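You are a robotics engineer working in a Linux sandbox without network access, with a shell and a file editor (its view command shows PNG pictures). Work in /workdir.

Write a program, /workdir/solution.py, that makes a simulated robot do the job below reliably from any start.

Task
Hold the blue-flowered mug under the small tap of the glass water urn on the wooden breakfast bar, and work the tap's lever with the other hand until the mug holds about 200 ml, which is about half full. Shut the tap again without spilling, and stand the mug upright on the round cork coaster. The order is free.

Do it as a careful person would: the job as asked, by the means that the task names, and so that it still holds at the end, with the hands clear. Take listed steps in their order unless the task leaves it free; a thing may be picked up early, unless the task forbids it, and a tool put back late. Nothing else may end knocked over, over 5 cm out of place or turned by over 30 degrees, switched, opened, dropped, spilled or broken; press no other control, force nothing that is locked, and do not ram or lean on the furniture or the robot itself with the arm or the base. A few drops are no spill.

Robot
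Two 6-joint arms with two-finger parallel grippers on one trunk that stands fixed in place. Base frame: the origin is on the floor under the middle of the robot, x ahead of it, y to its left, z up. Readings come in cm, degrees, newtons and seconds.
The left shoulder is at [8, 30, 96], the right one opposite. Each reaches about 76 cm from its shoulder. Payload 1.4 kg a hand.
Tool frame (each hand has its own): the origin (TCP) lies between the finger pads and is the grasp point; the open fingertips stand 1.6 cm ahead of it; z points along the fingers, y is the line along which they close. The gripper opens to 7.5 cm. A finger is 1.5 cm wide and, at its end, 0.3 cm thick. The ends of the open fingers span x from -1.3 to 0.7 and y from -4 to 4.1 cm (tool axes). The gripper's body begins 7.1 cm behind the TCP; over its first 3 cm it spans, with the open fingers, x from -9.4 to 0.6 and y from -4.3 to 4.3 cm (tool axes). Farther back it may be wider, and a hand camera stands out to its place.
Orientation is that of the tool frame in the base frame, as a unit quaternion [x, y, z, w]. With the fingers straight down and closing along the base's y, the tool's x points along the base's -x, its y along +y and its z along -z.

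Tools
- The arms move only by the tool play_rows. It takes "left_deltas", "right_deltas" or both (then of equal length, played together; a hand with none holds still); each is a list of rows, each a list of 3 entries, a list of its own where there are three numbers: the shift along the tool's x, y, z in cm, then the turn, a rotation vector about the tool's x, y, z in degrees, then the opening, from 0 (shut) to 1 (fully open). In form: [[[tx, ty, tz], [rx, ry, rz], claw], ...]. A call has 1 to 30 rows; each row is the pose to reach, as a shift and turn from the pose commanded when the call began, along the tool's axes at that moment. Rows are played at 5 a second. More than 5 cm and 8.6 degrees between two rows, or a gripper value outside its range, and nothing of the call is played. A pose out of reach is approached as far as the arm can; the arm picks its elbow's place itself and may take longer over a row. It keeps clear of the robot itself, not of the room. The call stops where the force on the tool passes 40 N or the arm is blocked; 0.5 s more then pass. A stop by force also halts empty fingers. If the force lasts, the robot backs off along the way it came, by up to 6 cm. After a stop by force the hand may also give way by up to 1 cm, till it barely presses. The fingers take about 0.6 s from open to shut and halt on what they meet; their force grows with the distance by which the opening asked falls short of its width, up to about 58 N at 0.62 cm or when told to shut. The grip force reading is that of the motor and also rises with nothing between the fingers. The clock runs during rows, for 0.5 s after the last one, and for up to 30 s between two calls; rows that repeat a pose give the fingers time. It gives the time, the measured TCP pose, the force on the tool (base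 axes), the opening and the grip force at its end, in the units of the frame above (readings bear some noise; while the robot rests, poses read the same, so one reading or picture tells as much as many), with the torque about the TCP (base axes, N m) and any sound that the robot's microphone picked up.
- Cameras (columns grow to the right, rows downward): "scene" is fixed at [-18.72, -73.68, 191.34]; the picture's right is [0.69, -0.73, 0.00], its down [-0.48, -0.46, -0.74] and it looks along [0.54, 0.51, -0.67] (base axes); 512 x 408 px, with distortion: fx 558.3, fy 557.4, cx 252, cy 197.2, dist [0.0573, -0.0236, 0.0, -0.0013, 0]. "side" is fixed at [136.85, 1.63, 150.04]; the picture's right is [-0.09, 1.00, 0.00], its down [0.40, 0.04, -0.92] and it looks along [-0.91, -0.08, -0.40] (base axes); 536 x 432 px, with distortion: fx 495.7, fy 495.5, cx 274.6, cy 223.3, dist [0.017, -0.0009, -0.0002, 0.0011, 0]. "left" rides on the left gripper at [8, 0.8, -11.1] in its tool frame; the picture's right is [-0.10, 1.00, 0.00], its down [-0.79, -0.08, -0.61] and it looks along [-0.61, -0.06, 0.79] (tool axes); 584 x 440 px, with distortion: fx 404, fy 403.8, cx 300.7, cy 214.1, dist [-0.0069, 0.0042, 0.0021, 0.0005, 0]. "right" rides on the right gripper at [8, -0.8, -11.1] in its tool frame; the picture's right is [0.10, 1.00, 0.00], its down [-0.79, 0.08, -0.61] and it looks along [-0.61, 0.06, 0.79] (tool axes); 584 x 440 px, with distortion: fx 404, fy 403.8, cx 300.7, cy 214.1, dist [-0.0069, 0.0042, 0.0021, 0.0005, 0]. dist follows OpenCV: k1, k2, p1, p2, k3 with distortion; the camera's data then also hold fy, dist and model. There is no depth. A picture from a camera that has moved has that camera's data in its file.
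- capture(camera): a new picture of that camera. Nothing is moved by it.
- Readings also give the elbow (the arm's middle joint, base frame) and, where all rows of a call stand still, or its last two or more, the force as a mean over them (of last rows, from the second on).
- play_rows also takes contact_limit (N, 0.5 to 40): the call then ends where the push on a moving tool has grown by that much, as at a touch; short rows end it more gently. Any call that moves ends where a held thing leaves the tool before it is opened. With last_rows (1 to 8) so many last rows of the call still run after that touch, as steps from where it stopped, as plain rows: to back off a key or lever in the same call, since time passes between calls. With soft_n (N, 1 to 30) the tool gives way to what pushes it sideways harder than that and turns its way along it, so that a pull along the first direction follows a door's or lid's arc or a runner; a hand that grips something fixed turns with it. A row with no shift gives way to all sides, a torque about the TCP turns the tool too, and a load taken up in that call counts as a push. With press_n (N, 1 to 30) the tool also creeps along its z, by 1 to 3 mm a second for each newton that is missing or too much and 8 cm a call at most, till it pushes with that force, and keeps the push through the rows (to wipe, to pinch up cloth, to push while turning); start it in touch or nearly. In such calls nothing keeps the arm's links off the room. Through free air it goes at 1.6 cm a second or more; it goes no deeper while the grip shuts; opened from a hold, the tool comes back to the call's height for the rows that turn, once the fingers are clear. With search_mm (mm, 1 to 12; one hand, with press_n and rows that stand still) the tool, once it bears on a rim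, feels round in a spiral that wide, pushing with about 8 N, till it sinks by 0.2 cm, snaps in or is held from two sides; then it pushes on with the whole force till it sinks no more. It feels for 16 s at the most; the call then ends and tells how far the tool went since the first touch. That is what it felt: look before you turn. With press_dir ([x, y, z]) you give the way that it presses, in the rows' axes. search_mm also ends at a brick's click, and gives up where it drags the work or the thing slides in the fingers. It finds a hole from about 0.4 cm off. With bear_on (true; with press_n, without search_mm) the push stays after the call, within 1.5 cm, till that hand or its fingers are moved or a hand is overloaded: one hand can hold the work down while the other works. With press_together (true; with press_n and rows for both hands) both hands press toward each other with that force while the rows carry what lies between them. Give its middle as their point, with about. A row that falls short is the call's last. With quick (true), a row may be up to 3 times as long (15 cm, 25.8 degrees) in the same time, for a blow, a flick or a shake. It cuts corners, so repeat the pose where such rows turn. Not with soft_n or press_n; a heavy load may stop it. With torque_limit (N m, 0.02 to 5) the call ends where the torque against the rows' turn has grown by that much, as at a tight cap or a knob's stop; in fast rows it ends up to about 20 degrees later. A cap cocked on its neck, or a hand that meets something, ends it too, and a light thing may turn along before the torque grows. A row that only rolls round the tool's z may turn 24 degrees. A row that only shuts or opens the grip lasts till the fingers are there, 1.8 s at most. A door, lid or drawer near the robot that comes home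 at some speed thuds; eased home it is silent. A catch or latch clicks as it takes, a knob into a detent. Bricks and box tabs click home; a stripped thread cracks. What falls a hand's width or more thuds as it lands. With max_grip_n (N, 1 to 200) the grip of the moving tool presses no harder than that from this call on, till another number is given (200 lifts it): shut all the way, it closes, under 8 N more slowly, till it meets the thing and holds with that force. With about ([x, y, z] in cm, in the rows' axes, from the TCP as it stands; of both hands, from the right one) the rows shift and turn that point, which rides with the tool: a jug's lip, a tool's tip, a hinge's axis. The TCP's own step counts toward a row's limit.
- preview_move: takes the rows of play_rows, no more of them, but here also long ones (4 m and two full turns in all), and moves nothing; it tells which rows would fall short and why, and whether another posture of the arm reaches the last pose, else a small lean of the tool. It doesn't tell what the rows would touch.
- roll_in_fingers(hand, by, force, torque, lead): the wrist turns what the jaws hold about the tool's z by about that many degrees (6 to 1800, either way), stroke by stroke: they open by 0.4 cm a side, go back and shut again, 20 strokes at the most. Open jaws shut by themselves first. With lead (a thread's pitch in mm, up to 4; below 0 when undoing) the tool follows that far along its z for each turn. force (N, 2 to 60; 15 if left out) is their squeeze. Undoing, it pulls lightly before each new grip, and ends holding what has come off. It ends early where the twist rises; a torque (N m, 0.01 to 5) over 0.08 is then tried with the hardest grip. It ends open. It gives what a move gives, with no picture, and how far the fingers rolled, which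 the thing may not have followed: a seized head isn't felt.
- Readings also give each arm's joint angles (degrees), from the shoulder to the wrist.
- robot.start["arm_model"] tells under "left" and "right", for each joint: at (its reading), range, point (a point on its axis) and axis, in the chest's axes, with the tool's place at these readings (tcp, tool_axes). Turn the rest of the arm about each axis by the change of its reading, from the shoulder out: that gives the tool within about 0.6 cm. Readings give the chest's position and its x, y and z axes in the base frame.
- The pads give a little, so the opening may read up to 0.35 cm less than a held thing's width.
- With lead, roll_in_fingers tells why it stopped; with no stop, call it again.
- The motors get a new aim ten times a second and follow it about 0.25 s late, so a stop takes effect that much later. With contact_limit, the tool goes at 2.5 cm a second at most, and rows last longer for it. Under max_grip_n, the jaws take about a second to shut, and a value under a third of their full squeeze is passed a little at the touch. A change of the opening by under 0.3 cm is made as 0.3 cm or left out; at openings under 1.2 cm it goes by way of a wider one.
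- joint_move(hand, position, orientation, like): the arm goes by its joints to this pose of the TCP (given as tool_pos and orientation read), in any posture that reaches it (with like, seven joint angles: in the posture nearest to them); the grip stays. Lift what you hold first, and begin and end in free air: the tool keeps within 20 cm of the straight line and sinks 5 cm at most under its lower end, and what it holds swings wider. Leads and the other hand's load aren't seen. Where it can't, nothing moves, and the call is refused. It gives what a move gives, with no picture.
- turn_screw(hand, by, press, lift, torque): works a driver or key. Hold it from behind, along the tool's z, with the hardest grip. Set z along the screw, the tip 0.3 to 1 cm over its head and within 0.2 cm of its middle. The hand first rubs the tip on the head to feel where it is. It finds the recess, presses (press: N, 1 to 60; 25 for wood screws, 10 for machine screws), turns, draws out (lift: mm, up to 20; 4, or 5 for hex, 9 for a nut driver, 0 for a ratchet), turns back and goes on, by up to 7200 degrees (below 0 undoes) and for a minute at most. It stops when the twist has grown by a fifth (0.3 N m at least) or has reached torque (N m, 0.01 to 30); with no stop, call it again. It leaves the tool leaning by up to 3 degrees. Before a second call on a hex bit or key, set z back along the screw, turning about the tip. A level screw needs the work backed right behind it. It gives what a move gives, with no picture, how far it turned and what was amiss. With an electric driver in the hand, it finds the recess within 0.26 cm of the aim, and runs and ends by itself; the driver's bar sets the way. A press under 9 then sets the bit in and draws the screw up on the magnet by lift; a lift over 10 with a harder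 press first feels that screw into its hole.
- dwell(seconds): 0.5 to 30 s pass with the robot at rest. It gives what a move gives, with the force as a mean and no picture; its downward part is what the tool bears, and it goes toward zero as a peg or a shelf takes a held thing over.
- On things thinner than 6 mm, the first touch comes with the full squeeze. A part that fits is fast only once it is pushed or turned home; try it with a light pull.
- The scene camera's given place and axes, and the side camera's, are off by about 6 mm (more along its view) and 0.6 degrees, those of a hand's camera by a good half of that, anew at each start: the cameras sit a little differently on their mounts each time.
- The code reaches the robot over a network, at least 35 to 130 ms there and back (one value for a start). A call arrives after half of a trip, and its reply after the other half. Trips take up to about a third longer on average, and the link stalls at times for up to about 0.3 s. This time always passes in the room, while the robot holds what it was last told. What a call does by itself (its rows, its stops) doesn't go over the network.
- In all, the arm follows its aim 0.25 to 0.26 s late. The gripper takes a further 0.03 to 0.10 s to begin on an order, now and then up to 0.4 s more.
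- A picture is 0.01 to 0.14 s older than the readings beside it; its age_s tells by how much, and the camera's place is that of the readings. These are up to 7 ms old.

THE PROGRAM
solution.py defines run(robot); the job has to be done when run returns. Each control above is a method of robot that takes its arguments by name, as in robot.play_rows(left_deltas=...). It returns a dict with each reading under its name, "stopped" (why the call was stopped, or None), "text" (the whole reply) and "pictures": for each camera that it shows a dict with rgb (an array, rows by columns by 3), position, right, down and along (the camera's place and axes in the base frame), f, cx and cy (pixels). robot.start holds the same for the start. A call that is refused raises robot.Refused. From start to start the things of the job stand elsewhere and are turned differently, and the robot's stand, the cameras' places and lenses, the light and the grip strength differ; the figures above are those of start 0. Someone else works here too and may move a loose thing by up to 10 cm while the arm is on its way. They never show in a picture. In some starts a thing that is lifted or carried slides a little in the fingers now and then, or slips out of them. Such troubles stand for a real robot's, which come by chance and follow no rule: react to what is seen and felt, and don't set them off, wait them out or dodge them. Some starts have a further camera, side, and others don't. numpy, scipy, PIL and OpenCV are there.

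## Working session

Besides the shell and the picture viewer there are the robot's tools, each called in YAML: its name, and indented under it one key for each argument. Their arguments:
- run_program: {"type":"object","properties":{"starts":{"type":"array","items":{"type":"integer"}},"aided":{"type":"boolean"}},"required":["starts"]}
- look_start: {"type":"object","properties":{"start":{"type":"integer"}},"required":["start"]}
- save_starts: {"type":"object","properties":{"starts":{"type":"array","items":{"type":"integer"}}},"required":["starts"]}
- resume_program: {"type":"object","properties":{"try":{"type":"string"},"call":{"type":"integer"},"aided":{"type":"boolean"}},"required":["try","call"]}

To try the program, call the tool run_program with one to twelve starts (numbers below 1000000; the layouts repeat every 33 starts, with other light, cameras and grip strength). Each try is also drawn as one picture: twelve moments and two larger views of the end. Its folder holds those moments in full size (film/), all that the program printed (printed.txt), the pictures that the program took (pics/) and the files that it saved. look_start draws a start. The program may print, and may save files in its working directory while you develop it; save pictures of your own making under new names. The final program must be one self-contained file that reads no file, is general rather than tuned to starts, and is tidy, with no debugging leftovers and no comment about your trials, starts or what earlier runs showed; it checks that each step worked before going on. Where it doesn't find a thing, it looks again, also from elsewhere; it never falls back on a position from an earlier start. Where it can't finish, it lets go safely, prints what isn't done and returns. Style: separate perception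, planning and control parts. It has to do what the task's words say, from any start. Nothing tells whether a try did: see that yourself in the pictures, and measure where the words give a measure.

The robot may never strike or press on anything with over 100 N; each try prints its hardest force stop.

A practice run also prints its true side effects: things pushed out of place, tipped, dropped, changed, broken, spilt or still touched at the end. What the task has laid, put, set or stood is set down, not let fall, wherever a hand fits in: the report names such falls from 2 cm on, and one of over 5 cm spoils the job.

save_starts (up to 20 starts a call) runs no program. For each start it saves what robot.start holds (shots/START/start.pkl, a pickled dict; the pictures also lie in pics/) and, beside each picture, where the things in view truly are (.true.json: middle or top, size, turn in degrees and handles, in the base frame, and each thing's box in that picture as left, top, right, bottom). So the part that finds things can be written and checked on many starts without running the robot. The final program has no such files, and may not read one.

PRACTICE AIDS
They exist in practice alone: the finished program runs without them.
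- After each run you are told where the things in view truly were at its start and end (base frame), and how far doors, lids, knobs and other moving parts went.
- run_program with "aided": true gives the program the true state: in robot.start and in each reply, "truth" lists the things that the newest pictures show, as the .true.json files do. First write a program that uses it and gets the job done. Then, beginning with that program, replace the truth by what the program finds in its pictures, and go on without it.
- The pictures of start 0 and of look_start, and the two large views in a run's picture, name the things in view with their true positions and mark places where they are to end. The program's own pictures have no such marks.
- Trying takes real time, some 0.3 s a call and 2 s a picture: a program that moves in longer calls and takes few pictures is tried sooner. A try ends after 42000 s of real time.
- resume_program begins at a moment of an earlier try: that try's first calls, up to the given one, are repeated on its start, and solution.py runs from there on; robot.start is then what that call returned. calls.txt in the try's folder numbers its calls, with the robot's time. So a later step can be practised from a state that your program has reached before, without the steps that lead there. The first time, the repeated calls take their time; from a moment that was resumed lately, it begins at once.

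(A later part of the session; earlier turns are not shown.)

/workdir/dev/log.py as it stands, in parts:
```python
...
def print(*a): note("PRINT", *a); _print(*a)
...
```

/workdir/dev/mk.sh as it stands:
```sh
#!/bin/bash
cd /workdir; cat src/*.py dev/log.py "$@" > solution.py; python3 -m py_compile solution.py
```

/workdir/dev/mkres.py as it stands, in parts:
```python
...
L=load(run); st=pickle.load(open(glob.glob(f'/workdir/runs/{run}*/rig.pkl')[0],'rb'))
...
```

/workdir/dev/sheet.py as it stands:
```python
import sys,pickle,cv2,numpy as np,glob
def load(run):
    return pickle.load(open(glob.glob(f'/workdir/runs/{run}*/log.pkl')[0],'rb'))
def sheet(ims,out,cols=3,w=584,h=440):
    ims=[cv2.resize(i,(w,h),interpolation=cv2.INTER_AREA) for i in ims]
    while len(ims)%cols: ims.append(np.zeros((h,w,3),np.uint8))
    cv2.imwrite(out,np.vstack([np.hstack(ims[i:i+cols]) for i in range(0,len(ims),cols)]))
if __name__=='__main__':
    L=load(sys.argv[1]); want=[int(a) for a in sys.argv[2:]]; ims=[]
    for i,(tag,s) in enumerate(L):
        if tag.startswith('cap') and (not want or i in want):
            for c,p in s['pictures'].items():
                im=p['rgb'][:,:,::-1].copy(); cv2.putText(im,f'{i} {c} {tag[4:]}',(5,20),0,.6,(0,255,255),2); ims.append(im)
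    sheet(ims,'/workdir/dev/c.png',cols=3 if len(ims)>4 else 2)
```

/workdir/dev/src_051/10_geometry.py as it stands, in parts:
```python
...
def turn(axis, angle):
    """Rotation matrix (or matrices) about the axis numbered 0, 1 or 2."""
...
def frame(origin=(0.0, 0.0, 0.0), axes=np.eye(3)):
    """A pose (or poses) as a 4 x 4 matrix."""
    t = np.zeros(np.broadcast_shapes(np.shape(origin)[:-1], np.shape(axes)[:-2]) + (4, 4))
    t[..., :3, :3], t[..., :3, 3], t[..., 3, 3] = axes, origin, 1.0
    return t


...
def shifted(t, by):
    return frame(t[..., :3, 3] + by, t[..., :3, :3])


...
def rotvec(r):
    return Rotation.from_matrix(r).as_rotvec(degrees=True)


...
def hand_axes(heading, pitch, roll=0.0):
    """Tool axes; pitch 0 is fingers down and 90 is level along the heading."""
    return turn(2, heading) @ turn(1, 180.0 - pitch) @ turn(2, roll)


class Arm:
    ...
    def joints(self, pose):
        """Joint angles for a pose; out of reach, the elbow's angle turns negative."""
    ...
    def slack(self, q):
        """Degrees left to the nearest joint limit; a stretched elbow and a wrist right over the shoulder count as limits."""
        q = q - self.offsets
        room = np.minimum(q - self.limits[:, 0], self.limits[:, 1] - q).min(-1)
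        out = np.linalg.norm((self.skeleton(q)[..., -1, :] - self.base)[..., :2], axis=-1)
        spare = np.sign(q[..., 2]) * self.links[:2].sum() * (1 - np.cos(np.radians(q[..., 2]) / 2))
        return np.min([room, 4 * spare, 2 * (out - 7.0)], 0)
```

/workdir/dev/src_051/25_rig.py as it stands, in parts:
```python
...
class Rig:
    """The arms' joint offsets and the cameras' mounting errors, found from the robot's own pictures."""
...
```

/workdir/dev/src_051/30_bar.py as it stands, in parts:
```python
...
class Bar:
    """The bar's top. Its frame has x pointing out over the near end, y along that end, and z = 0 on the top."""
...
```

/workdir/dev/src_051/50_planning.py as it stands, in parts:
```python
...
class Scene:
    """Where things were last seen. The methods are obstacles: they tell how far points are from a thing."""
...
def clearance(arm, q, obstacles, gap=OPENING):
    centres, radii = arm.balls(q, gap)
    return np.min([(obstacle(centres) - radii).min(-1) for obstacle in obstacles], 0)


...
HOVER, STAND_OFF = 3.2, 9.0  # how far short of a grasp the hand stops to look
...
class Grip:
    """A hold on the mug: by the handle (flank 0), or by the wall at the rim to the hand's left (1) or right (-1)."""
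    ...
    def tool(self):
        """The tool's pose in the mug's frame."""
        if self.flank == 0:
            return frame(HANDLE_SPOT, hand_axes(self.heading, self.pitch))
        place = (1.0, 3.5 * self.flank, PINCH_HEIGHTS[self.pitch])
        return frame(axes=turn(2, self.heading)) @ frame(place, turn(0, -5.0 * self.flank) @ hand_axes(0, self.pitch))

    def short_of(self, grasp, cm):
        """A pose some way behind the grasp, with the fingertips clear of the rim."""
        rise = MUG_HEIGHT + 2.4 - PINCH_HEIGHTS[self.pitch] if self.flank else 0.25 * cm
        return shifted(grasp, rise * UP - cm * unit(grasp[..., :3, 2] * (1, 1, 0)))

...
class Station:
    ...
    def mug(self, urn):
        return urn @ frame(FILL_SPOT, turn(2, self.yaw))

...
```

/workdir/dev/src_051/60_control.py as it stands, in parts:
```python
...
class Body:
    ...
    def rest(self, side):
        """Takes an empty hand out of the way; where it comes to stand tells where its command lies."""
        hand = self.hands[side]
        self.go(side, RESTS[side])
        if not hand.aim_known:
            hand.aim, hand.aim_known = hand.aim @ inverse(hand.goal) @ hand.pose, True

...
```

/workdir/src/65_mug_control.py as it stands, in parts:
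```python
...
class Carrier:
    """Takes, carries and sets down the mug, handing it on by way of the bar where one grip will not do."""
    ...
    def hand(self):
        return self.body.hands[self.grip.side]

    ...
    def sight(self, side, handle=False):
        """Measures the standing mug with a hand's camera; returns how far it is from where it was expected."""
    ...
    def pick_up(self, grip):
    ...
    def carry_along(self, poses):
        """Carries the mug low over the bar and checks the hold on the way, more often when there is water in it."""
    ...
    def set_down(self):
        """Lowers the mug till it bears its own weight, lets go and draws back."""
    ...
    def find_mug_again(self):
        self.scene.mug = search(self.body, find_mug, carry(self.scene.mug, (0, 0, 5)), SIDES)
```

```bash
cd /workdir && cat > dev/e23.py <<'EOF'


POINT = [7.15, 7.25]
_tool = Grip.tool
def _t(self):
    return frame((POINT[0], 0.0, POINT[1]), hand_axes(self.heading, self.pitch)) if self.flank == 0 else _tool(self)
Grip.tool = _t
within_reach = lambda arm, grip, mug, furniture: grip
VARIANTS = [(x, z, p) for p in (70, 75, 80) for x, z in ((7.15, 7.25), (6.8, 7.25), (6.8, 7.7), (7.15, 7.7), (7.15, 6.9))] * 2


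def go(robot, body):
    c = Carrier(body); c.water = 205.0; scene = body.scene
    body.rest("left"); c.find_mug_again()
    home = frame(scene.mug[:3, 3] + (0.7, 0.3, 0), turn(2, 140))
    for x, z, pitch in VARIANTS:
        POINT[:] = x, z
        grip = Grip("left", pitch); out = []; gap = None
        slide = lambda: out.append(round(rotvec((grip.tool() @ c.in_hand)[:3, :3])[1], 1))
        try:
            c.pick_up(grip); gap = c.hand.gap; out.append((grip.tool() @ c.in_hand)[:3, 3]); slide()
            for way in ((3, -3, 0), (0, 0, 0)):
                c.carry_along([shifted(home, way)]); slide()
        except Trouble as t:
            out.append(str(t))
        print("RESULT", x, z, pitch, gap, out)
        c.set_down()
        try:
            c.sight("left", handle=True)
        except Trouble:
            body.rest("left"); c.find_mug_again()
EOF
tail -6 runs/049_start269/calls.txt; python3 dev/mkres.py 049_start269 139 e23.py; cd dev; python3 - <<'EOF'
exec(open('/workdir/dev/lib.py').read())
st=pickle.load(open('/workdir/runs/049_start269/rig.pkl','rb')); L=load('049_start269'); rig=Rig(L[0][1]); m,c,u=st['marks'][-1][3]
sc=Scene(Bar(st['bar']),u,c,m); arm=rig.arms['left']
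for p in (65,70,75,80):
    g=Grip('left',p); gr=frame(m[:3,3],turn(2,140))@g.tool(); P=np.array([gr,g.short_of(gr,HOVER),g.short_of(gr,STAND_OFF)]); q=arm.joints(P)
    print(p,arm.slack(q),clearance(arm,q,[sc.from_furniture]))
EOF
```

```text
134 237.0 s play_rows
135 238.1 s play_rows
136 240.9 s play_rows
137 244.0 s play_rows
138 244.0 s capture
139 248.2 s play_rows
65 [39.55 36.12 29.21] [7.03 7.83 9.68]
70 [36.58 32.79 25.07] [7.09 7.89 9.73]
75 [33.96 29.81 21.29] [6.89 7.95 9.78]
80 [31.8  27.34 18.05] [6.08 8.01 9.84]
```

resume_program:
  try: "049_start269"
  call: 139
  aided: true

```text
start 269: the program crashed; ended at 549 s after 246 calls; force stops 0; side effects: mug broken; spilled 198 ml or g; something was spilt; picture: runs/052_start269/film.png
truly, at the start (base frame, cm): floral mug middle [59.8, -17.2, 100.0], turned 97.0 degrees; cork coaster middle [55.4, 21.9, 95.3], turned -172.0 degrees; water filter urn tap middle [49.0, 1.0, 113.1], turned to 0.0 degrees (shut 0.0, open 80.0)
truly, at the end (base frame, cm): floral mug middle [-1119.0, -725.2, -5999.9], turned -23.0 degrees; cork coaster middle [55.7, 20.8, 95.3], turned -173.0 degrees; water filter urn tap middle [49.0, 1.1, 113.1], turned to -0.0 degrees (shut 0.0, open 80.0)
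truly, parts that move: water filter urn tap turns from 0 (shut) to 80 (open) degrees: 0 at the start, 0 to 34.9 on the way, -0 at the end
RESULT 7.15 7.25 70 0.82 [array([ 0.05, -0.12, -0.19]), -0.3, -0.5, -0.4]
RESULT 6.8 7.25 70 0.82 [array([ 0.21, -0.14, -0.12]), -0.2, -0.4, -1.4]
RESULT 6.8 7.7 70 0.83 [array([ 1.08,  0.01, -1.07]), -8.2, -13.3, -13.4]
RESULT 7.15 7.7 70 0.82 [array([ 1.29, -0.07, -1.11]), -7.9, 'the mug has slid too far in the fingers']
RESULT 7.15 6.9 70 0.82 [array([-0.04,  0.07,  0.13]), -0.1, -0.1, -0.2]
RESULT 7.15 7.25 75 0.82 [array([ 1.32,  0.04, -1.46]), -10.4, 'the mug has slipped']
RESULT 6.8 7.25 75 0.83 [array([ 0.75, -0.02, -1.02]), -6.6, 'the mug has slid too far in the fingers']
RESULT 6.8 7.7 75 0.83 [array([ 1.17, -0.07, -1.29]), -9.6, -12.9, -12.9]
RESULT 7.15 7.7 75 0.82 [array([ 1.71, -0.1 , -1.36]), -13.9, 'the mug has slid too far in the fingers']
Traceback (most recent call last):
  File "solution.py", line 1984, in go
    c.sight("left", handle=True)
    ~~~~~~~^^^^^^^^^^^^^^^^^^^^^
  File "solution.py", line 1910, in g
    out = f(self, *a, **k)
  File "solution.py", line 1546, in sight
    raise Trouble("the mug is not where it was")
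<run_path>.Trouble: the mug is not where it was

During handling of the above exception, another exception occurred:

Traceback (most recent call last):
  File "solution.py", line 1937, in run
    _run(r)
    ~~~~^^^
  File "solution.py", line 1955, in _run
    go(robot, body)
    ~~^^^^^^^^^^^^^
  File "solution.py", line 1986, in go
    body.rest("left"); c.find_mug_again()
                       ~~~~~~~~~~~~~~~~^^
  File "solution.py", line 1910, in g
    out = f(self, *a, **k)
  File "solution.py", line 1692, in find_mug_again
    self.scene.mug = search(self.body, find_mug, carry(self.scene.mug, (0, 0, 5)), SIDES)
                     ~~~~~~^^^^^^^^^^^^^^^^^^^^^^^^^^^^^^^^^^^^^^^^^^^^^^^^^^^^^^^^^^^^^^
  File "solution.py", line 1489, in search
    raise Trouble("a thing is not to be seen on the bar")
<run_path>.Trouble: a thing is not to be seen on the bar
```

```bash
cd /workdir; grep -v "look scene\|look side\|fit_mug \['s" runs/052_start269/out.txt | awk '/RESULT 7.15 6.9 70/{f=1} f' | grep -v "fit_mug\|handle\| sight" | cut -c1-180 | head -110
```

```text
PRINT RESULT 7.15 6.9 70 0.82 [array([-0.04,  0.07,  0.13]), -0.1, -0.1, -0.2]
#122 [380.4] set_down
  #125 [385.4] fingers left 4.4 gap 4.4 F [2.0, 1.8, 2.2] off [0.06 0.03 0.13]
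  #127 [388.1] look left TRUE mug [54.83 21.41 95.7 ] yaw 140.0 tilt 0 lever -0.0
#129 [388.1] pick_up Grip(side='left', pitch=75, flank=0, heading=180.0)
  #131 [389.6] look left TRUE mug [54.83 21.41 95.7 ] yaw 140.0 tilt 0 lever -0.0
  #134 [391.7] reach left err [-0.04 -0.13 -0.04] 0.6 trim [0. 0. 0. 0. 0. 0.]
  #135 [391.7] look left TRUE mug [54.83 21.41 95.7 ] yaw 140.0 tilt 0 lever -0.0
  #136 [393.8] reach left err [-0.05 -0.04  0.03] 0.2 trim [0. 0. 0. 0. 0. 0.]
  #137 [394.9] fingers left 0.0 gap 0.82 F [-3.3, 0.2, -0.3] off [ 0.03 -0.07  0.15]
  #138 [394.9] look left TRUE mug [54.73 21.41 95.7 ] yaw 140.0 tilt 0 lever -0.0
  #139 [397.0] reach left err [ 0.03 -0.08  0.18] 0.3 trim [0. 0. 0. 0. 0. 0.]
  #140 [397.0] look left TRUE mug [54.53 21.71 96.6 ] yaw 140.0 tilt 12 lever -0.0
   pattern [-0.03 10.12 -0.92  0.04  0.    0.08] 0.86 899
  #140 [397.0] check_hold [54.04 22.71 95.46] yaw 140 tilt 10.2 floor 94.42 in hand [ 1.32  0.04 -1.46] [  0.82 -10.41   0.16]
#140 [397.0] carry_along
  #142 [399.7] look left TRUE mug [57.25 19.14 97.4 ] yaw 141.0 tilt 30 lever -0.0
   pattern [ 0.21  6.17 -0.12  0.04 -0.07  0.02] 0.37 899
PRINT RESULT 7.15 7.25 75 0.82 [array([ 1.32,  0.04, -1.46]), -10.4, 'the mug has slipped']
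#142 [399.7] set_down
  #145 [404.7] fingers left 4.4 gap 4.42 F [1.1, 1.9, 2.0] off [0.54 0.14 1.37]
  #147 [407.4] look left TRUE mug [56.11 21.29 95.7 ] yaw 131.0 tilt 0 lever -0.0
#149 [407.4] pick_up Grip(side='left', pitch=75, flank=0, heading=180.0)
  #151 [409.2] look left TRUE mug [56.11 21.29 95.7 ] yaw 131.0 tilt 0 lever -0.0
  #154 [411.1] reach left err [-0.02 -0.09 -0.01] 0.3 trim [0. 0. 0. 0. 0. 0.]
  #155 [411.1] look left TRUE mug [56.11 21.29 95.7 ] yaw 131.0 tilt 0 lever -0.0
  #158 [415.3] reach left err [0.05 0.   0.22] 0.7 trim [ 0.11 -0.12 -0.13  0.54 -0.28  0.73]
  #159 [416.6] fingers left 0.0 gap 0.82 F [0.4, -0.5, 0.0] off [ 0.03 -0.06  0.22]
  #160 [416.6] look left TRUE mug [56.11 21.19 95.7 ] yaw 131.0 tilt 0 lever -0.0
  #161 [418.7] reach left err [-0.15 -0.13  0.11] 0.6 trim [ 0.11 -0.12 -0.13  0.54 -0.28  0.73]
  #162 [418.7] look left TRUE mug [55.71 21.39 96.8 ] yaw 131.0 tilt 7 lever -0.0
   pattern [-0.03  6.25 -0.36  0.03  0.01  0.04] 0.95 892
  #162 [418.7] check_hold [55.79 22.4  95.81] yaw 131 tilt 6.4 floor 94.41 in hand [ 0.75 -0.02 -1.02] [ 0.88 -6.55  0.72]
#162 [418.7] carry_along
  #164 [421.4] look left TRUE mug [57.23 18.91 96.9 ] yaw 140.0 tilt 17 lever -0.0
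   pattern [ 0.58 14.92 -0.07  0.12 -0.01  0.03] 0.8 892
PRINT RESULT 6.8 7.25 75 0.83 [array([ 0.75, -0.02, -1.02]), -6.6, 'the mug has slid too far in the fingers']
#164 [421.4] set_down
  #167 [426.0] fingers left 4.4 gap 4.42 F [-0.3, 1.1, 0.9] off [0.02 0.01 0.37]
  #169 [428.7] look left TRUE mug [56.19 19.76 95.7 ] yaw 138.0 tilt 0 lever -0.0
#171 [428.7] pick_up Grip(side='left', pitch=75, flank=0, heading=180.0)
  #173 [430.3] look left TRUE mug [56.19 19.76 95.7 ] yaw 138.0 tilt 0 lever -0.0
  #176 [432.4] reach left err [-0.05 -0.2   0.03] 0.4 trim [0. 0. 0. 0. 0. 0.]
  #177 [432.4] look left TRUE mug [56.19 19.76 95.7 ] yaw 138.0 tilt 0 lever -0.0
  #178 [434.4] reach left err [-0.07 -0.14  0.02] 0.5 trim [0. 0. 0. 0. 0. 0.]
  #179 [435.6] fingers left 0.0 gap 0.82 F [-4.1, -0.4, 0.5] off [-0.   -0.1   0.09]
  #180 [435.6] look left TRUE mug [56.19 19.76 95.7 ] yaw 138.0 tilt 0 lever -0.0
  #181 [437.6] reach left err [ 0.   -0.15 -0.03] 0.5 trim [0. 0. 0. 0. 0. 0.]
  #182 [437.6] look left TRUE mug [55.99 20.06 96.5 ] yaw 138.0 tilt 11 lever -0.0
   pattern [-0.12  9.25 -0.23  0.08  0.01  0.06] 0.94 875
  #182 [437.6] check_hold [55.53 21.1  95.39] yaw 138 tilt 9.8 floor 94.43 in hand [ 1.17 -0.07 -1.29] [ 0.14 -9.62  0.19]
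#182 [437.6] carry_along
  #184 [439.9] look left TRUE mug [57.91 18.09 98.2 ] yaw 139.0 tilt 9 lever -0.0
   pattern [ 0.43  3.31 -0.05 -0.   -0.01  0.01] 0.91 875
  #184 [439.9] check_hold [57.71 18.86 96.95] yaw 139 tilt 7.6 floor 94.43 in hand [ 1.68  0.   -1.6 ] [  0.26 -12.94  -0.22]
  #185 [441.2] reach left err [-0.06 -0.11  0.12] 0.4 trim [0. 0. 0. 0. 0. 0.]
#185 [441.2] carry_along
  #187 [443.7] look left TRUE mug [55.13 20.71 98.2 ] yaw 140.0 tilt 9 lever -0.0
   pattern [ 0.   -0.02 -0.01 -0.   -0.   -0.  ] 0.91 875
  #187 [443.7] check_hold [54.94 21.78 96.97] yaw 140 tilt 8.0 floor 94.43 in hand [ 1.68  0.   -1.6 ] [  0.27 -12.92  -0.23]
  #188 [444.8] reach left err [-0.11  0.04 -0.17] 0.3 trim [0. 0. 0. 0. 0. 0.]
PRINT RESULT 6.8 7.7 75 0.83 [array([ 1.17, -0.07, -1.29]), -9.6, -12.9, -12.9]
#188 [444.8] set_down
  #191 [449.6] fingers left 4.4 gap 4.4 F [-1.8, -1.3, -0.2] off [0.1  0.15 0.15]
  #193 [452.4] look left TRUE mug [53.91 21.89 95.7 ] yaw 131.0 tilt 0 lever -0.0
#195 [452.4] pick_up Grip(side='left', pitch=75, flank=0, heading=180.0)
  #197 [454.3] look left TRUE mug [53.91 21.89 95.7 ] yaw 131.0 tilt 0 lever -0.0
  #200 [456.4] reach left err [-0.09 -0.15  0.13] 0.3 trim [0. 0. 0. 0. 0. 0.]
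  #201 [456.4] look left TRUE mug [53.91 21.89 95.7 ] yaw 131.0 tilt 0 lever -0.0
  #202 [458.5] reach left err [-0.08 -0.01 -0.01] 0.4 trim [0. 0. 0. 0. 0. 0.]
  #203 [459.6] fingers left 0.0 gap 0.82 F [-1.3, 0.6, 0.4] off [-0.18 -0.1  -0.33]
  #204 [459.6] look left TRUE mug [53.91 21.89 95.7 ] yaw 131.0 tilt 0 lever -0.0
  #205 [461.9] reach left err [ 0.13 -0.11  0.45] 0.6 trim [0. 0. 0. 0. 0. 0.]
  #206 [461.9] look left TRUE mug [53.79 22.37 96.9 ] yaw 130.0 tilt 16 lever -0.0
   pattern [ 0.26 14.08 -0.87  0.09 -0.    0.02] 0.79 909
  #206 [461.9] check_hold [53.42 23.93 95.79] yaw 130 tilt 13.4 floor 94.35 in hand [ 1.71 -0.1  -1.36] [  0.24 -13.9   -0.31]
#206 [461.9] carry_along
  #208 [464.2] look left TRUE mug [55.11 20.99 97.4 ] yaw 135.0 tilt 29 lever -0.0
   pattern [ 0.5  14.79 -0.67  0.09 -0.01  0.01] 0.73 909
PRINT RESULT 7.15 7.7 75 0.82 [array([ 1.71, -0.1 , -1.36]), -13.9, 'the mug has slid too far in the fingers']
#208 [464.2] set_down
  #211 [469.4] fingers left 4.4 gap 4.42 F [1.1, 1.1, 1.2] off [ 0.14 -0.16  0.79]
SOUND 212 ['heard: crash']
  #213 [472.2] look left TRUE mug [-1120.84  -724.42 -6004.9 ] yaw -23.0 tilt 106 lever -0.0
#214 [475.2] find_mug_again
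  #216 [478.7] look left TRUE mug [-1120.84  -724.42 -6004.9 ] yaw -23.0 tilt 106 lever -0.0
  #219 [486.8] look right TRUE mug [-1120.84  -724.42 -6004.9 ] yaw -23.0 tilt 106 lever -0.0
   find_mug -0.08
  #224 [495.8] look left TRUE mug [-1120.84  -724.42 -6004.9 ] yaw -23.0 tilt 106 lever -0.0
  #227 [505.8] look right TRUE mug [-1120.84  -724.42 -6004.9 ] yaw -23.0 tilt 106 lever -0.0
   find_mug 0.13
  #232 [515.1] look left TRUE mug [-1120.84  -724.42 -6004.9 ] yaw -23.0 tilt 106 lever -0.0
  #235 [524.5] look right TRUE mug [-1120.84  -724.42 -6004.9 ] yaw -23.0 tilt 106 lever -0.0
   find_mug -0.61
  #240 [534.4] look left TRUE mug [-1120.84  -724.42 -6004.9 ] yaw -23.0 tilt 106 lever -0.0
  #243 [543.4] look right TRUE mug [-1120.84  -724.42 -6004.9 ] yaw -23.0 tilt 106 lever -0.0
   find_mug 0.22
Traceback (most recent call last):
  File "solution.py", line 1984, in go
  File "solution.py", line 1910, in g
    out = f(self, *a, **k)
<run_path>.Trouble: the mug is not where it was

During handling of the above exception, another exception occurred:

Traceback (most recent call last):
  File "solution.py", line 1937, in run
    _run(r)
```

```bash
cd /workdir && cp dev/solution_051.py solution.py && md5sum solution.py && ls src && wc -l src/* && cat src/65_mug_control.py
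```

```text
3b4c70a89b988bdc6312e15e33f390de  solution.py
10_geometry.py
20_views.py
25_rig.py
30_bar.py
35_mug.py
40_urn.py
50_planning.py
60_control.py
65_mug_control.py
67_tap_control.py
70_job.py
  235 src/10_geometry.py
  197 src/20_views.py
  124 src/25_rig.py
  105 src/30_bar.py
  165 src/35_mug.py
   93 src/40_urn.py
  297 src/50_planning.py
  273 src/60_control.py
  203 src/65_mug_control.py
  141 src/67_tap_control.py
   43 src/70_job.py
 1876 total


# =====================================================================
# Control: handling the mug
# =====================================================================

MUG_WEIGHT, WATER_WEIGHT = 2.3, 0.0098  # N, and N per ml
EMPTY_GAP, WIDEST_GAP = 0.12, 1.8  # the fingers' gap on the mug or the lever lies between these
LOOSE_GAP = 1.7
FLATTEST_PITCH = 70.0  # of a hand on the handle; any flatter, its camera comes down on the bar
HELD_RISE = 0.5  # a held mug is this much higher than the arm's readings put it


class Carrier:
    """Takes, carries and sets down the mug, handing it on by way of the bar where one grip will not do."""

    def __init__(self, body):
        self.body, self.scene = body, body.scene
        self.grip = self.pattern = None
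        self.in_hand = None  # the mug's pose in the holding tool's frame
        self.floor = None  # the bar's height as the holding hand finds it
        self.water = 0.0
        self.misses = Counter()

    @property
    def hand(self):
        return self.body.hands[self.grip.side]

    @property
    def weight(self):
        return MUG_WEIGHT + WATER_WEIGHT * self.water

    def off_coaster(self, mug):
        return np.linalg.norm((mug[:3, 3] - self.scene.coaster)[:2])

    def ground(self, mug):
        """The height of the coaster over the bar, if the mug is above it."""
        return COASTER_HEIGHT * (self.off_coaster(mug) < COASTER_RADIUS + MUG_FOOT)

    def lifted(self, mug):
        """The mug's pose, upright and just clear of the bar and of the coaster if that is near."""
        near = self.off_coaster(mug) < COASTER_RADIUS + MUG_FOOT + 3
        return frame((*mug[:2, 3], self.floor + LIFT + COASTER_HEIGHT * near), turn(2, bearing(mug[:3, 0])))

    def tool_for(self, mug):
        """The tool's pose for one of the held mug, which is left to lean where levelling it would lay the hand too flat."""
        fingers = (mug @ inverse(self.in_hand))[:3, 2]
        excess = max(np.degrees(np.arccos(-fingers[2])) - max(FLATTEST_PITCH, self.grip.pitch + 5), 0.0)
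        lean = Rotation.from_rotvec(excess * unit(np.cross(UP, fingers)), degrees=True).as_matrix()
        return frame(mug[:3, 3] + MUG_FOOT * np.sin(np.radians(excess)) * UP, lean @ mug[:3, :3]) @ inverse(self.in_hand)

    def sight(self, side, handle=False):
        """Measures the standing mug with a hand's camera; returns how far it is from where it was expected."""
        view = self.body.look(side)
        mug = fit_mug([view], self.scene.mug, shifts=(1.3,), height=0.5, strict=True)
        if mug is None:
            raise Trouble("the mug is not where it was")
        if handle:
            turned = with_handle([view] + self.body.fixed_looks(), mug, trust=0.25)
            mug = mug if turned is None else turned
        far, angle = apart(mug, self.scene.mug)
        self.scene.mug = mug
        return far, angle

    def approach(self, grip):
        """Brings the open fingers round the standing mug's handle or wall, looking on the way."""
        scene, hand = self.scene, self.body.hands[grip.side]

        def grasp():
            return scene.mug @ within_reach(hand.arm, grip, scene.mug, scene.from_furniture).tool()

        hand.opening = OPENING
        self.body.go(grip.side, hand.arm.attainable(grip.short_of(grasp(), STAND_OFF)))
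        if self.sight(grip.side, handle=True)[1] > 20:
            raise Trouble("the mug's handle is not where it was")
        for _ in range(3):
            hand.reach(grip.short_of(grasp(), HOVER), within=0.4)
            if self.sight(grip.side)[0] < 0.7:
                break
        else:
            raise Trouble("the mug does not keep its place")
        self.grip, self.in_hand, self.floor = grip, inverse(grip.tool()), scene.mug[2, 3] - self.ground(scene.mug)
        hand.reach(grasp(), cm=0.7)
        in_line = frame(scene.mug[:3, 3], (grasp() @ self.in_hand)[:3, :3])
        if apart(in_line, scene.mug)[1] > 2:  # turned with loose fingers, since shutting them would jerk it round
            hand.fingers(LOOSE_GAP)
            hand.reach(in_line @ grip.tool(), cm=0.3)
            scene.mug = in_line

    def pick_up(self, grip):
        body, hand = self.body, self.body.hands[grip.side]
        self.misses[grip] += 1
        body.rest(other(grip.side))
        self.approach(grip)
        if not EMPTY_GAP < hand.fingers(0.0) < WIDEST_GAP:
            raise Trouble("the fingers missed the mug")
        self.misses.clear()
        view = body.look(grip.side)
        seated = fit_mug([view], self.scene.mug, tilt=2.0 if grip.flank else 0.1, shifts=(0.4,), height=0.15)
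        mug = self.scene.mug if seated is None else seated
        self.in_hand, self.pattern = inverse(hand.pose) @ mug, Pattern(view, mug)
        hand.centre = carry(self.in_hand, (0.3, 0, 4.5))
        hand.reach(shifted(hand.goal, LIFT * UP), cm=0.3, within=0.5, weight=self.weight)
        self.check_hold()

    def check_hold(self):
        """Measures how the mug lies in the fingers now."""
        hand = self.hand
        mug = self.pattern.follow(self.body.look(hand.side), hand.pose @ self.in_hand, hand.pose)
        if mug is None or hand.gap < EMPTY_GAP:
            raise Trouble("the mug has slipped")
        self.scene.mug, self.in_hand = mug, inverse(hand.pose) @ mug
        if apart(mug @ self.grip.tool(), hand.pose)[1] > 14:
            raise Trouble("the mug has slid too far in the fingers")

    def hold_at(self, mug):
        """Brings the held mug to a nearby pose."""
        self.hand.reach(self.tool_for(mug), cm=0.6, within=0.35, weight=self.weight)
        self.scene.mug = self.hand.pose @ self.in_hand

    def carry_along(self, poses):
        """Carries the mug low over the bar and checks the hold on the way, more often when there is water in it."""
        corners = [self.hand.goal @ self.in_hand] + [self.lifted(pose) for pose in poses]
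        way = [pose for a, b in zip(corners, corners[1:]) for pose in between(a, b, 2.0, 8.0)]
        for piece in np.array_split(way, np.ceil(len(way) / (3 if self.water else 7))):
            piece = smoothed([self.hand.goal @ self.in_hand, *piece], 1.1, 4.1, 5)
            self.hand.follow([self.tool_for(pose) for pose in piece])
            self.check_hold()
        self.hold_at(corners[-1])

    def set_down(self):
        """Lowers the mug till it bears its own weight, lets go and draws back."""
        if self.grip is None:
            return
        hand, grip = self.hand, self.grip
        if hand.opening == 0 and hand.gap > EMPTY_GAP:
            mug = hand.goal @ self.in_hand
            self.scene.mug = frame((*mug[:2, 3], self.floor + self.ground(mug)), turn(2, bearing(mug[:3, 0])))
            hand.follow(smoothed([hand.goal, self.tool_for(self.scene.mug)], 0.35, 2.0, 3))
            hand.unload(shifted(hand.goal, -0.2 * UP))
        self.grip, hand.weight, hand.trim = None, 0.0, np.zeros(6)
        hand.fingers(OPENING)
        hand.follow(smoothed([hand.goal] + [grip.short_of(hand.pose, cm) for cm in (1.0, STAND_OFF)], 1.0, 4.0, 1))

    def bring(self, goal, grip=None):
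        """Carries the mug to the goal pose: held with the grip, or else held in any way in which it can be set down there."""
        for _ in range(8):
            roadmap = Roadmap(self.body.rig.arms, self.scene, goal[:3, 3], self.water > 0, self.misses)
            ends = roadmap.standing[1]
            if grip:
                ends = roadmap.nodes(grip)[1, np.abs(wrap(roadmap.yaws - bearing(goal[:3, 0]))) < 15]
            first_grip, poses, arrives = roadmap.first_leg(self.grip, ends)
            if self.grip is None:
                self.pick_up(first_grip)
            if arrives and grip:
                poses[-1] = goal
            self.carry_along(poses[1:] or poses)
            if arrives:
                return
            self.set_down()
            self.sight(first_grip.side, handle=True)
        raise Trouble("the mug does not get there")

    def coaster_in(self, view):
        """Where the coaster is, measured against the mug in the same picture."""
        scene = self.scene
        mug = fit_mug_afar(view, scene.mug)
        if mug is None:
            return None
        view.cover(mug_hull(mug), np.linalg.norm(mug[:3, 3] - view.eye) - MUG_RIM)
        skew = (mug - scene.mug)[:3, 3]
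        top = self.floor + COASTER_HEIGHT - HELD_RISE if self.grip else scene.mug[2, 3]
        coaster = fit_coaster([view], np.r_[scene.coaster[:2], top] + skew, 1.3)
        return None if coaster is None else coaster - skew

    def sight_coaster(self, free_sides):
        """Looks for the coaster under the mug, then anywhere on the bar; returns how far the mug is from its middle."""
        body, scene = self.body, self.scene
        hand_views = (body.look(side) for side in free_sides for _ in body.visit(side, scene.coaster + 3 * UP, 32.0, 42.0, 3))
        fixed_views = (body.look(name) for name in body.fixed_cameras)
        coaster = next((c for c in map(self.coaster_in, itertools.chain(hand_views, fixed_views)) if c is not None), None)
        scene.coaster = search(body, find_coaster, scene.coaster, free_sides) if coaster is None else coaster
        return self.off_coaster(scene.mug)

    def stand_on_coaster(self):
        body, scene = self.body, self.scene
        nearer_first = sorted(SIDES, key=lambda side: np.linalg.norm(body.hands[side].arm.base - scene.coaster))
        for _ in range(5):
            if self.grip is None and self.off_coaster(scene.mug) < COASTER_RADIUS:
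                if self.sight_coaster(nearer_first) < COASTER_RADIUS - MUG_FOOT:
                    return
            self.bring(frame(scene.coaster))
            helper = other(self.grip.side)
            near = self.sight_coaster([helper]) < 3.0
            body.rest(helper)
            if near:
                self.check_hold()
                self.hold_at(self.lifted(frame(scene.coaster, scene.mug[:3, :3])))
                self.set_down()
        raise Trouble("the mug does not stand well on the coaster")

    def find_mug_again(self):
        self.scene.mug = search(self.body, find_mug, carry(self.scene.mug, (0, 0, 5)), SIDES)
```

```bash
cd /workdir && cat src/70_job.py; cat dev/e23.py; cat dev/mkres.py; cat dev/mk.sh; cat dev/final.sh
```

```text
# =====================================================================
# The job
# =====================================================================

ATTEMPTS = 16


def withdraw(body, carrier, filler):
    """Leaves the lever, sets the mug down if it is held, and takes both hands away, as far as each of these works."""
    steps = [filler.leave_lever, carrier.set_down] + [partial(body.rest, side) for side in SIDES]
    for step in steps:
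        for _ in range(3):
            with suppress(Trouble):
                step()
                break


def run(robot):
    body = Body(robot)
    try:
        survey(body)
    except Trouble as trouble:
        print(f"Nothing is done, as {trouble}.")
        return
    carrier = Carrier(body)
    filler = Filler(carrier)
    todo = [("fill the mug", filler.fill), ("stand it on the coaster", carrier.stand_on_coaster)]
    for attempt in range(ATTEMPTS):
        try:
            if attempt:
                carrier.find_mug_again()
            while todo:
                todo[0][1]()
                todo.pop(0)
        except Trouble as trouble:
            print(f"Could not {todo[0][0]} this time, as {trouble}.")
        withdraw(body, carrier, filler)
        if not todo:
            print(f"The mug stands on the coaster with about {carrier.water:.0f} ml of water.")
            return
    print("Not done: " + "; ".join(name for name, _ in todo) + ".")


POINT = [7.15, 7.25]
_tool = Grip.tool
def _t(self):
    return frame((POINT[0], 0.0, POINT[1]), hand_axes(self.heading, self.pitch)) if self.flank == 0 else _tool(self)
Grip.tool = _t
within_reach = lambda arm, grip, mug, furniture: grip
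VARIANTS = [(x, z, p) for p in (70, 75, 80) for x, z in ((7.15, 7.25), (6.8, 7.25), (6.8, 7.7), (7.15, 7.7), (7.15, 6.9))] * 2


def go(robot, body):
    c = Carrier(body); c.water = 205.0; scene = body.scene
    body.rest("left"); c.find_mug_again()
    home = frame(scene.mug[:3, 3] + (0.7, 0.3, 0), turn(2, 140))
    for x, z, pitch in VARIANTS:
        POINT[:] = x, z
        grip = Grip("left", pitch); out = []; gap = None
        slide = lambda: out.append(round(rotvec((grip.tool() @ c.in_hand)[:3, :3])[1], 1))
        try:
            c.pick_up(grip); gap = c.hand.gap; out.append((grip.tool() @ c.in_hand)[:3, 3]); slide()
            for way in ((3, -3, 0), (0, 0, 0)):
                c.carry_along([shifted(home, way)]); slide()
        except Trouble as t:
            out.append(str(t))
        print("RESULT", x, z, pitch, gap, out)
        c.set_down()
        try:
            c.sight("left", handle=True)
        except Trouble:
            body.rest("left"); c.find_mug_again()
"""mkres.py run call script.py : builds solution.py that resumes with rig and scene of that run; script defines go(robot, body)"""
import sys,pickle,base64,glob,zlib,numpy as np,subprocess
sys.path.insert(0,'/workdir/dev')
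from sheet import load
run,call,script=sys.argv[1],int(sys.argv[2]),sys.argv[3]
L=load(run); st=pickle.load(open(glob.glob(f'/workdir/runs/{run}*/rig.pkl')[0],'rb'))
s0={k:v for k,v in (load(sys.argv[4]) if len(sys.argv)>4 else L)[0][1].items() if k not in('text','truth')}
s0['pictures']={c:{**p,'rgb':np.zeros((8,8,3),np.uint8)} for c,p in s0['pictures'].items()}
later=[m for m in st['marks'] if m[0]>call and m[3] is not None]; earlier=[m for m in st['marks'] if m[0]<=call and m[3] is not None]
sc=(later[0] if later and later[0][0]<call+12 or not earlier else earlier[-1])[3]
reading={k:v for k,v in next(s for _,s in L[call::-1] if 'left_tool_pos' in s).items() if k not in ('pictures','text','truth','_kw')}
blob=base64.b64encode(zlib.compress(pickle.dumps((s0,st['off'],st['mounts'],st['bar'],sc,reading)))).decode()
open('/workdir/dev/res.py','w').write(f'''

def _run(robot):
    import base64, zlib
    s0, off, mounts, bar, sc, reading = pickle.loads(zlib.decompress(base64.b64decode("{blob}")))
    robot.start = s0
    body = Body(robot); body.reading = reading; body.rig.mounts = mounts
    for s in SIDES:
        body.rig.arms[s].offsets = off[s]; h = body.hands[s]; h.start_anew(); h.opening = 0.0 if reading[s + "_grasp_force"] > 10 else min(h.gap, FULL_GAP)
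    body.scene = Scene(Bar(bar), sc[2], sc[1], sc[0])
    go(robot, body)
''')
subprocess.run(['/workdir/dev/mk.sh','dev/res.py','dev/'+script])
#!/bin/bash
cd /workdir; cat src/*.py dev/log.py "$@" > solution.py; python3 -m py_compile solution.py
#!/bin/bash
cd /workdir; cat src/*.py | grep -v '^ *note(' > solution.py; python3 -m py_compile solution.py; grep -c "note" solution.py; wc solution.py; awk 'length>135' solution.py | wc -l
```

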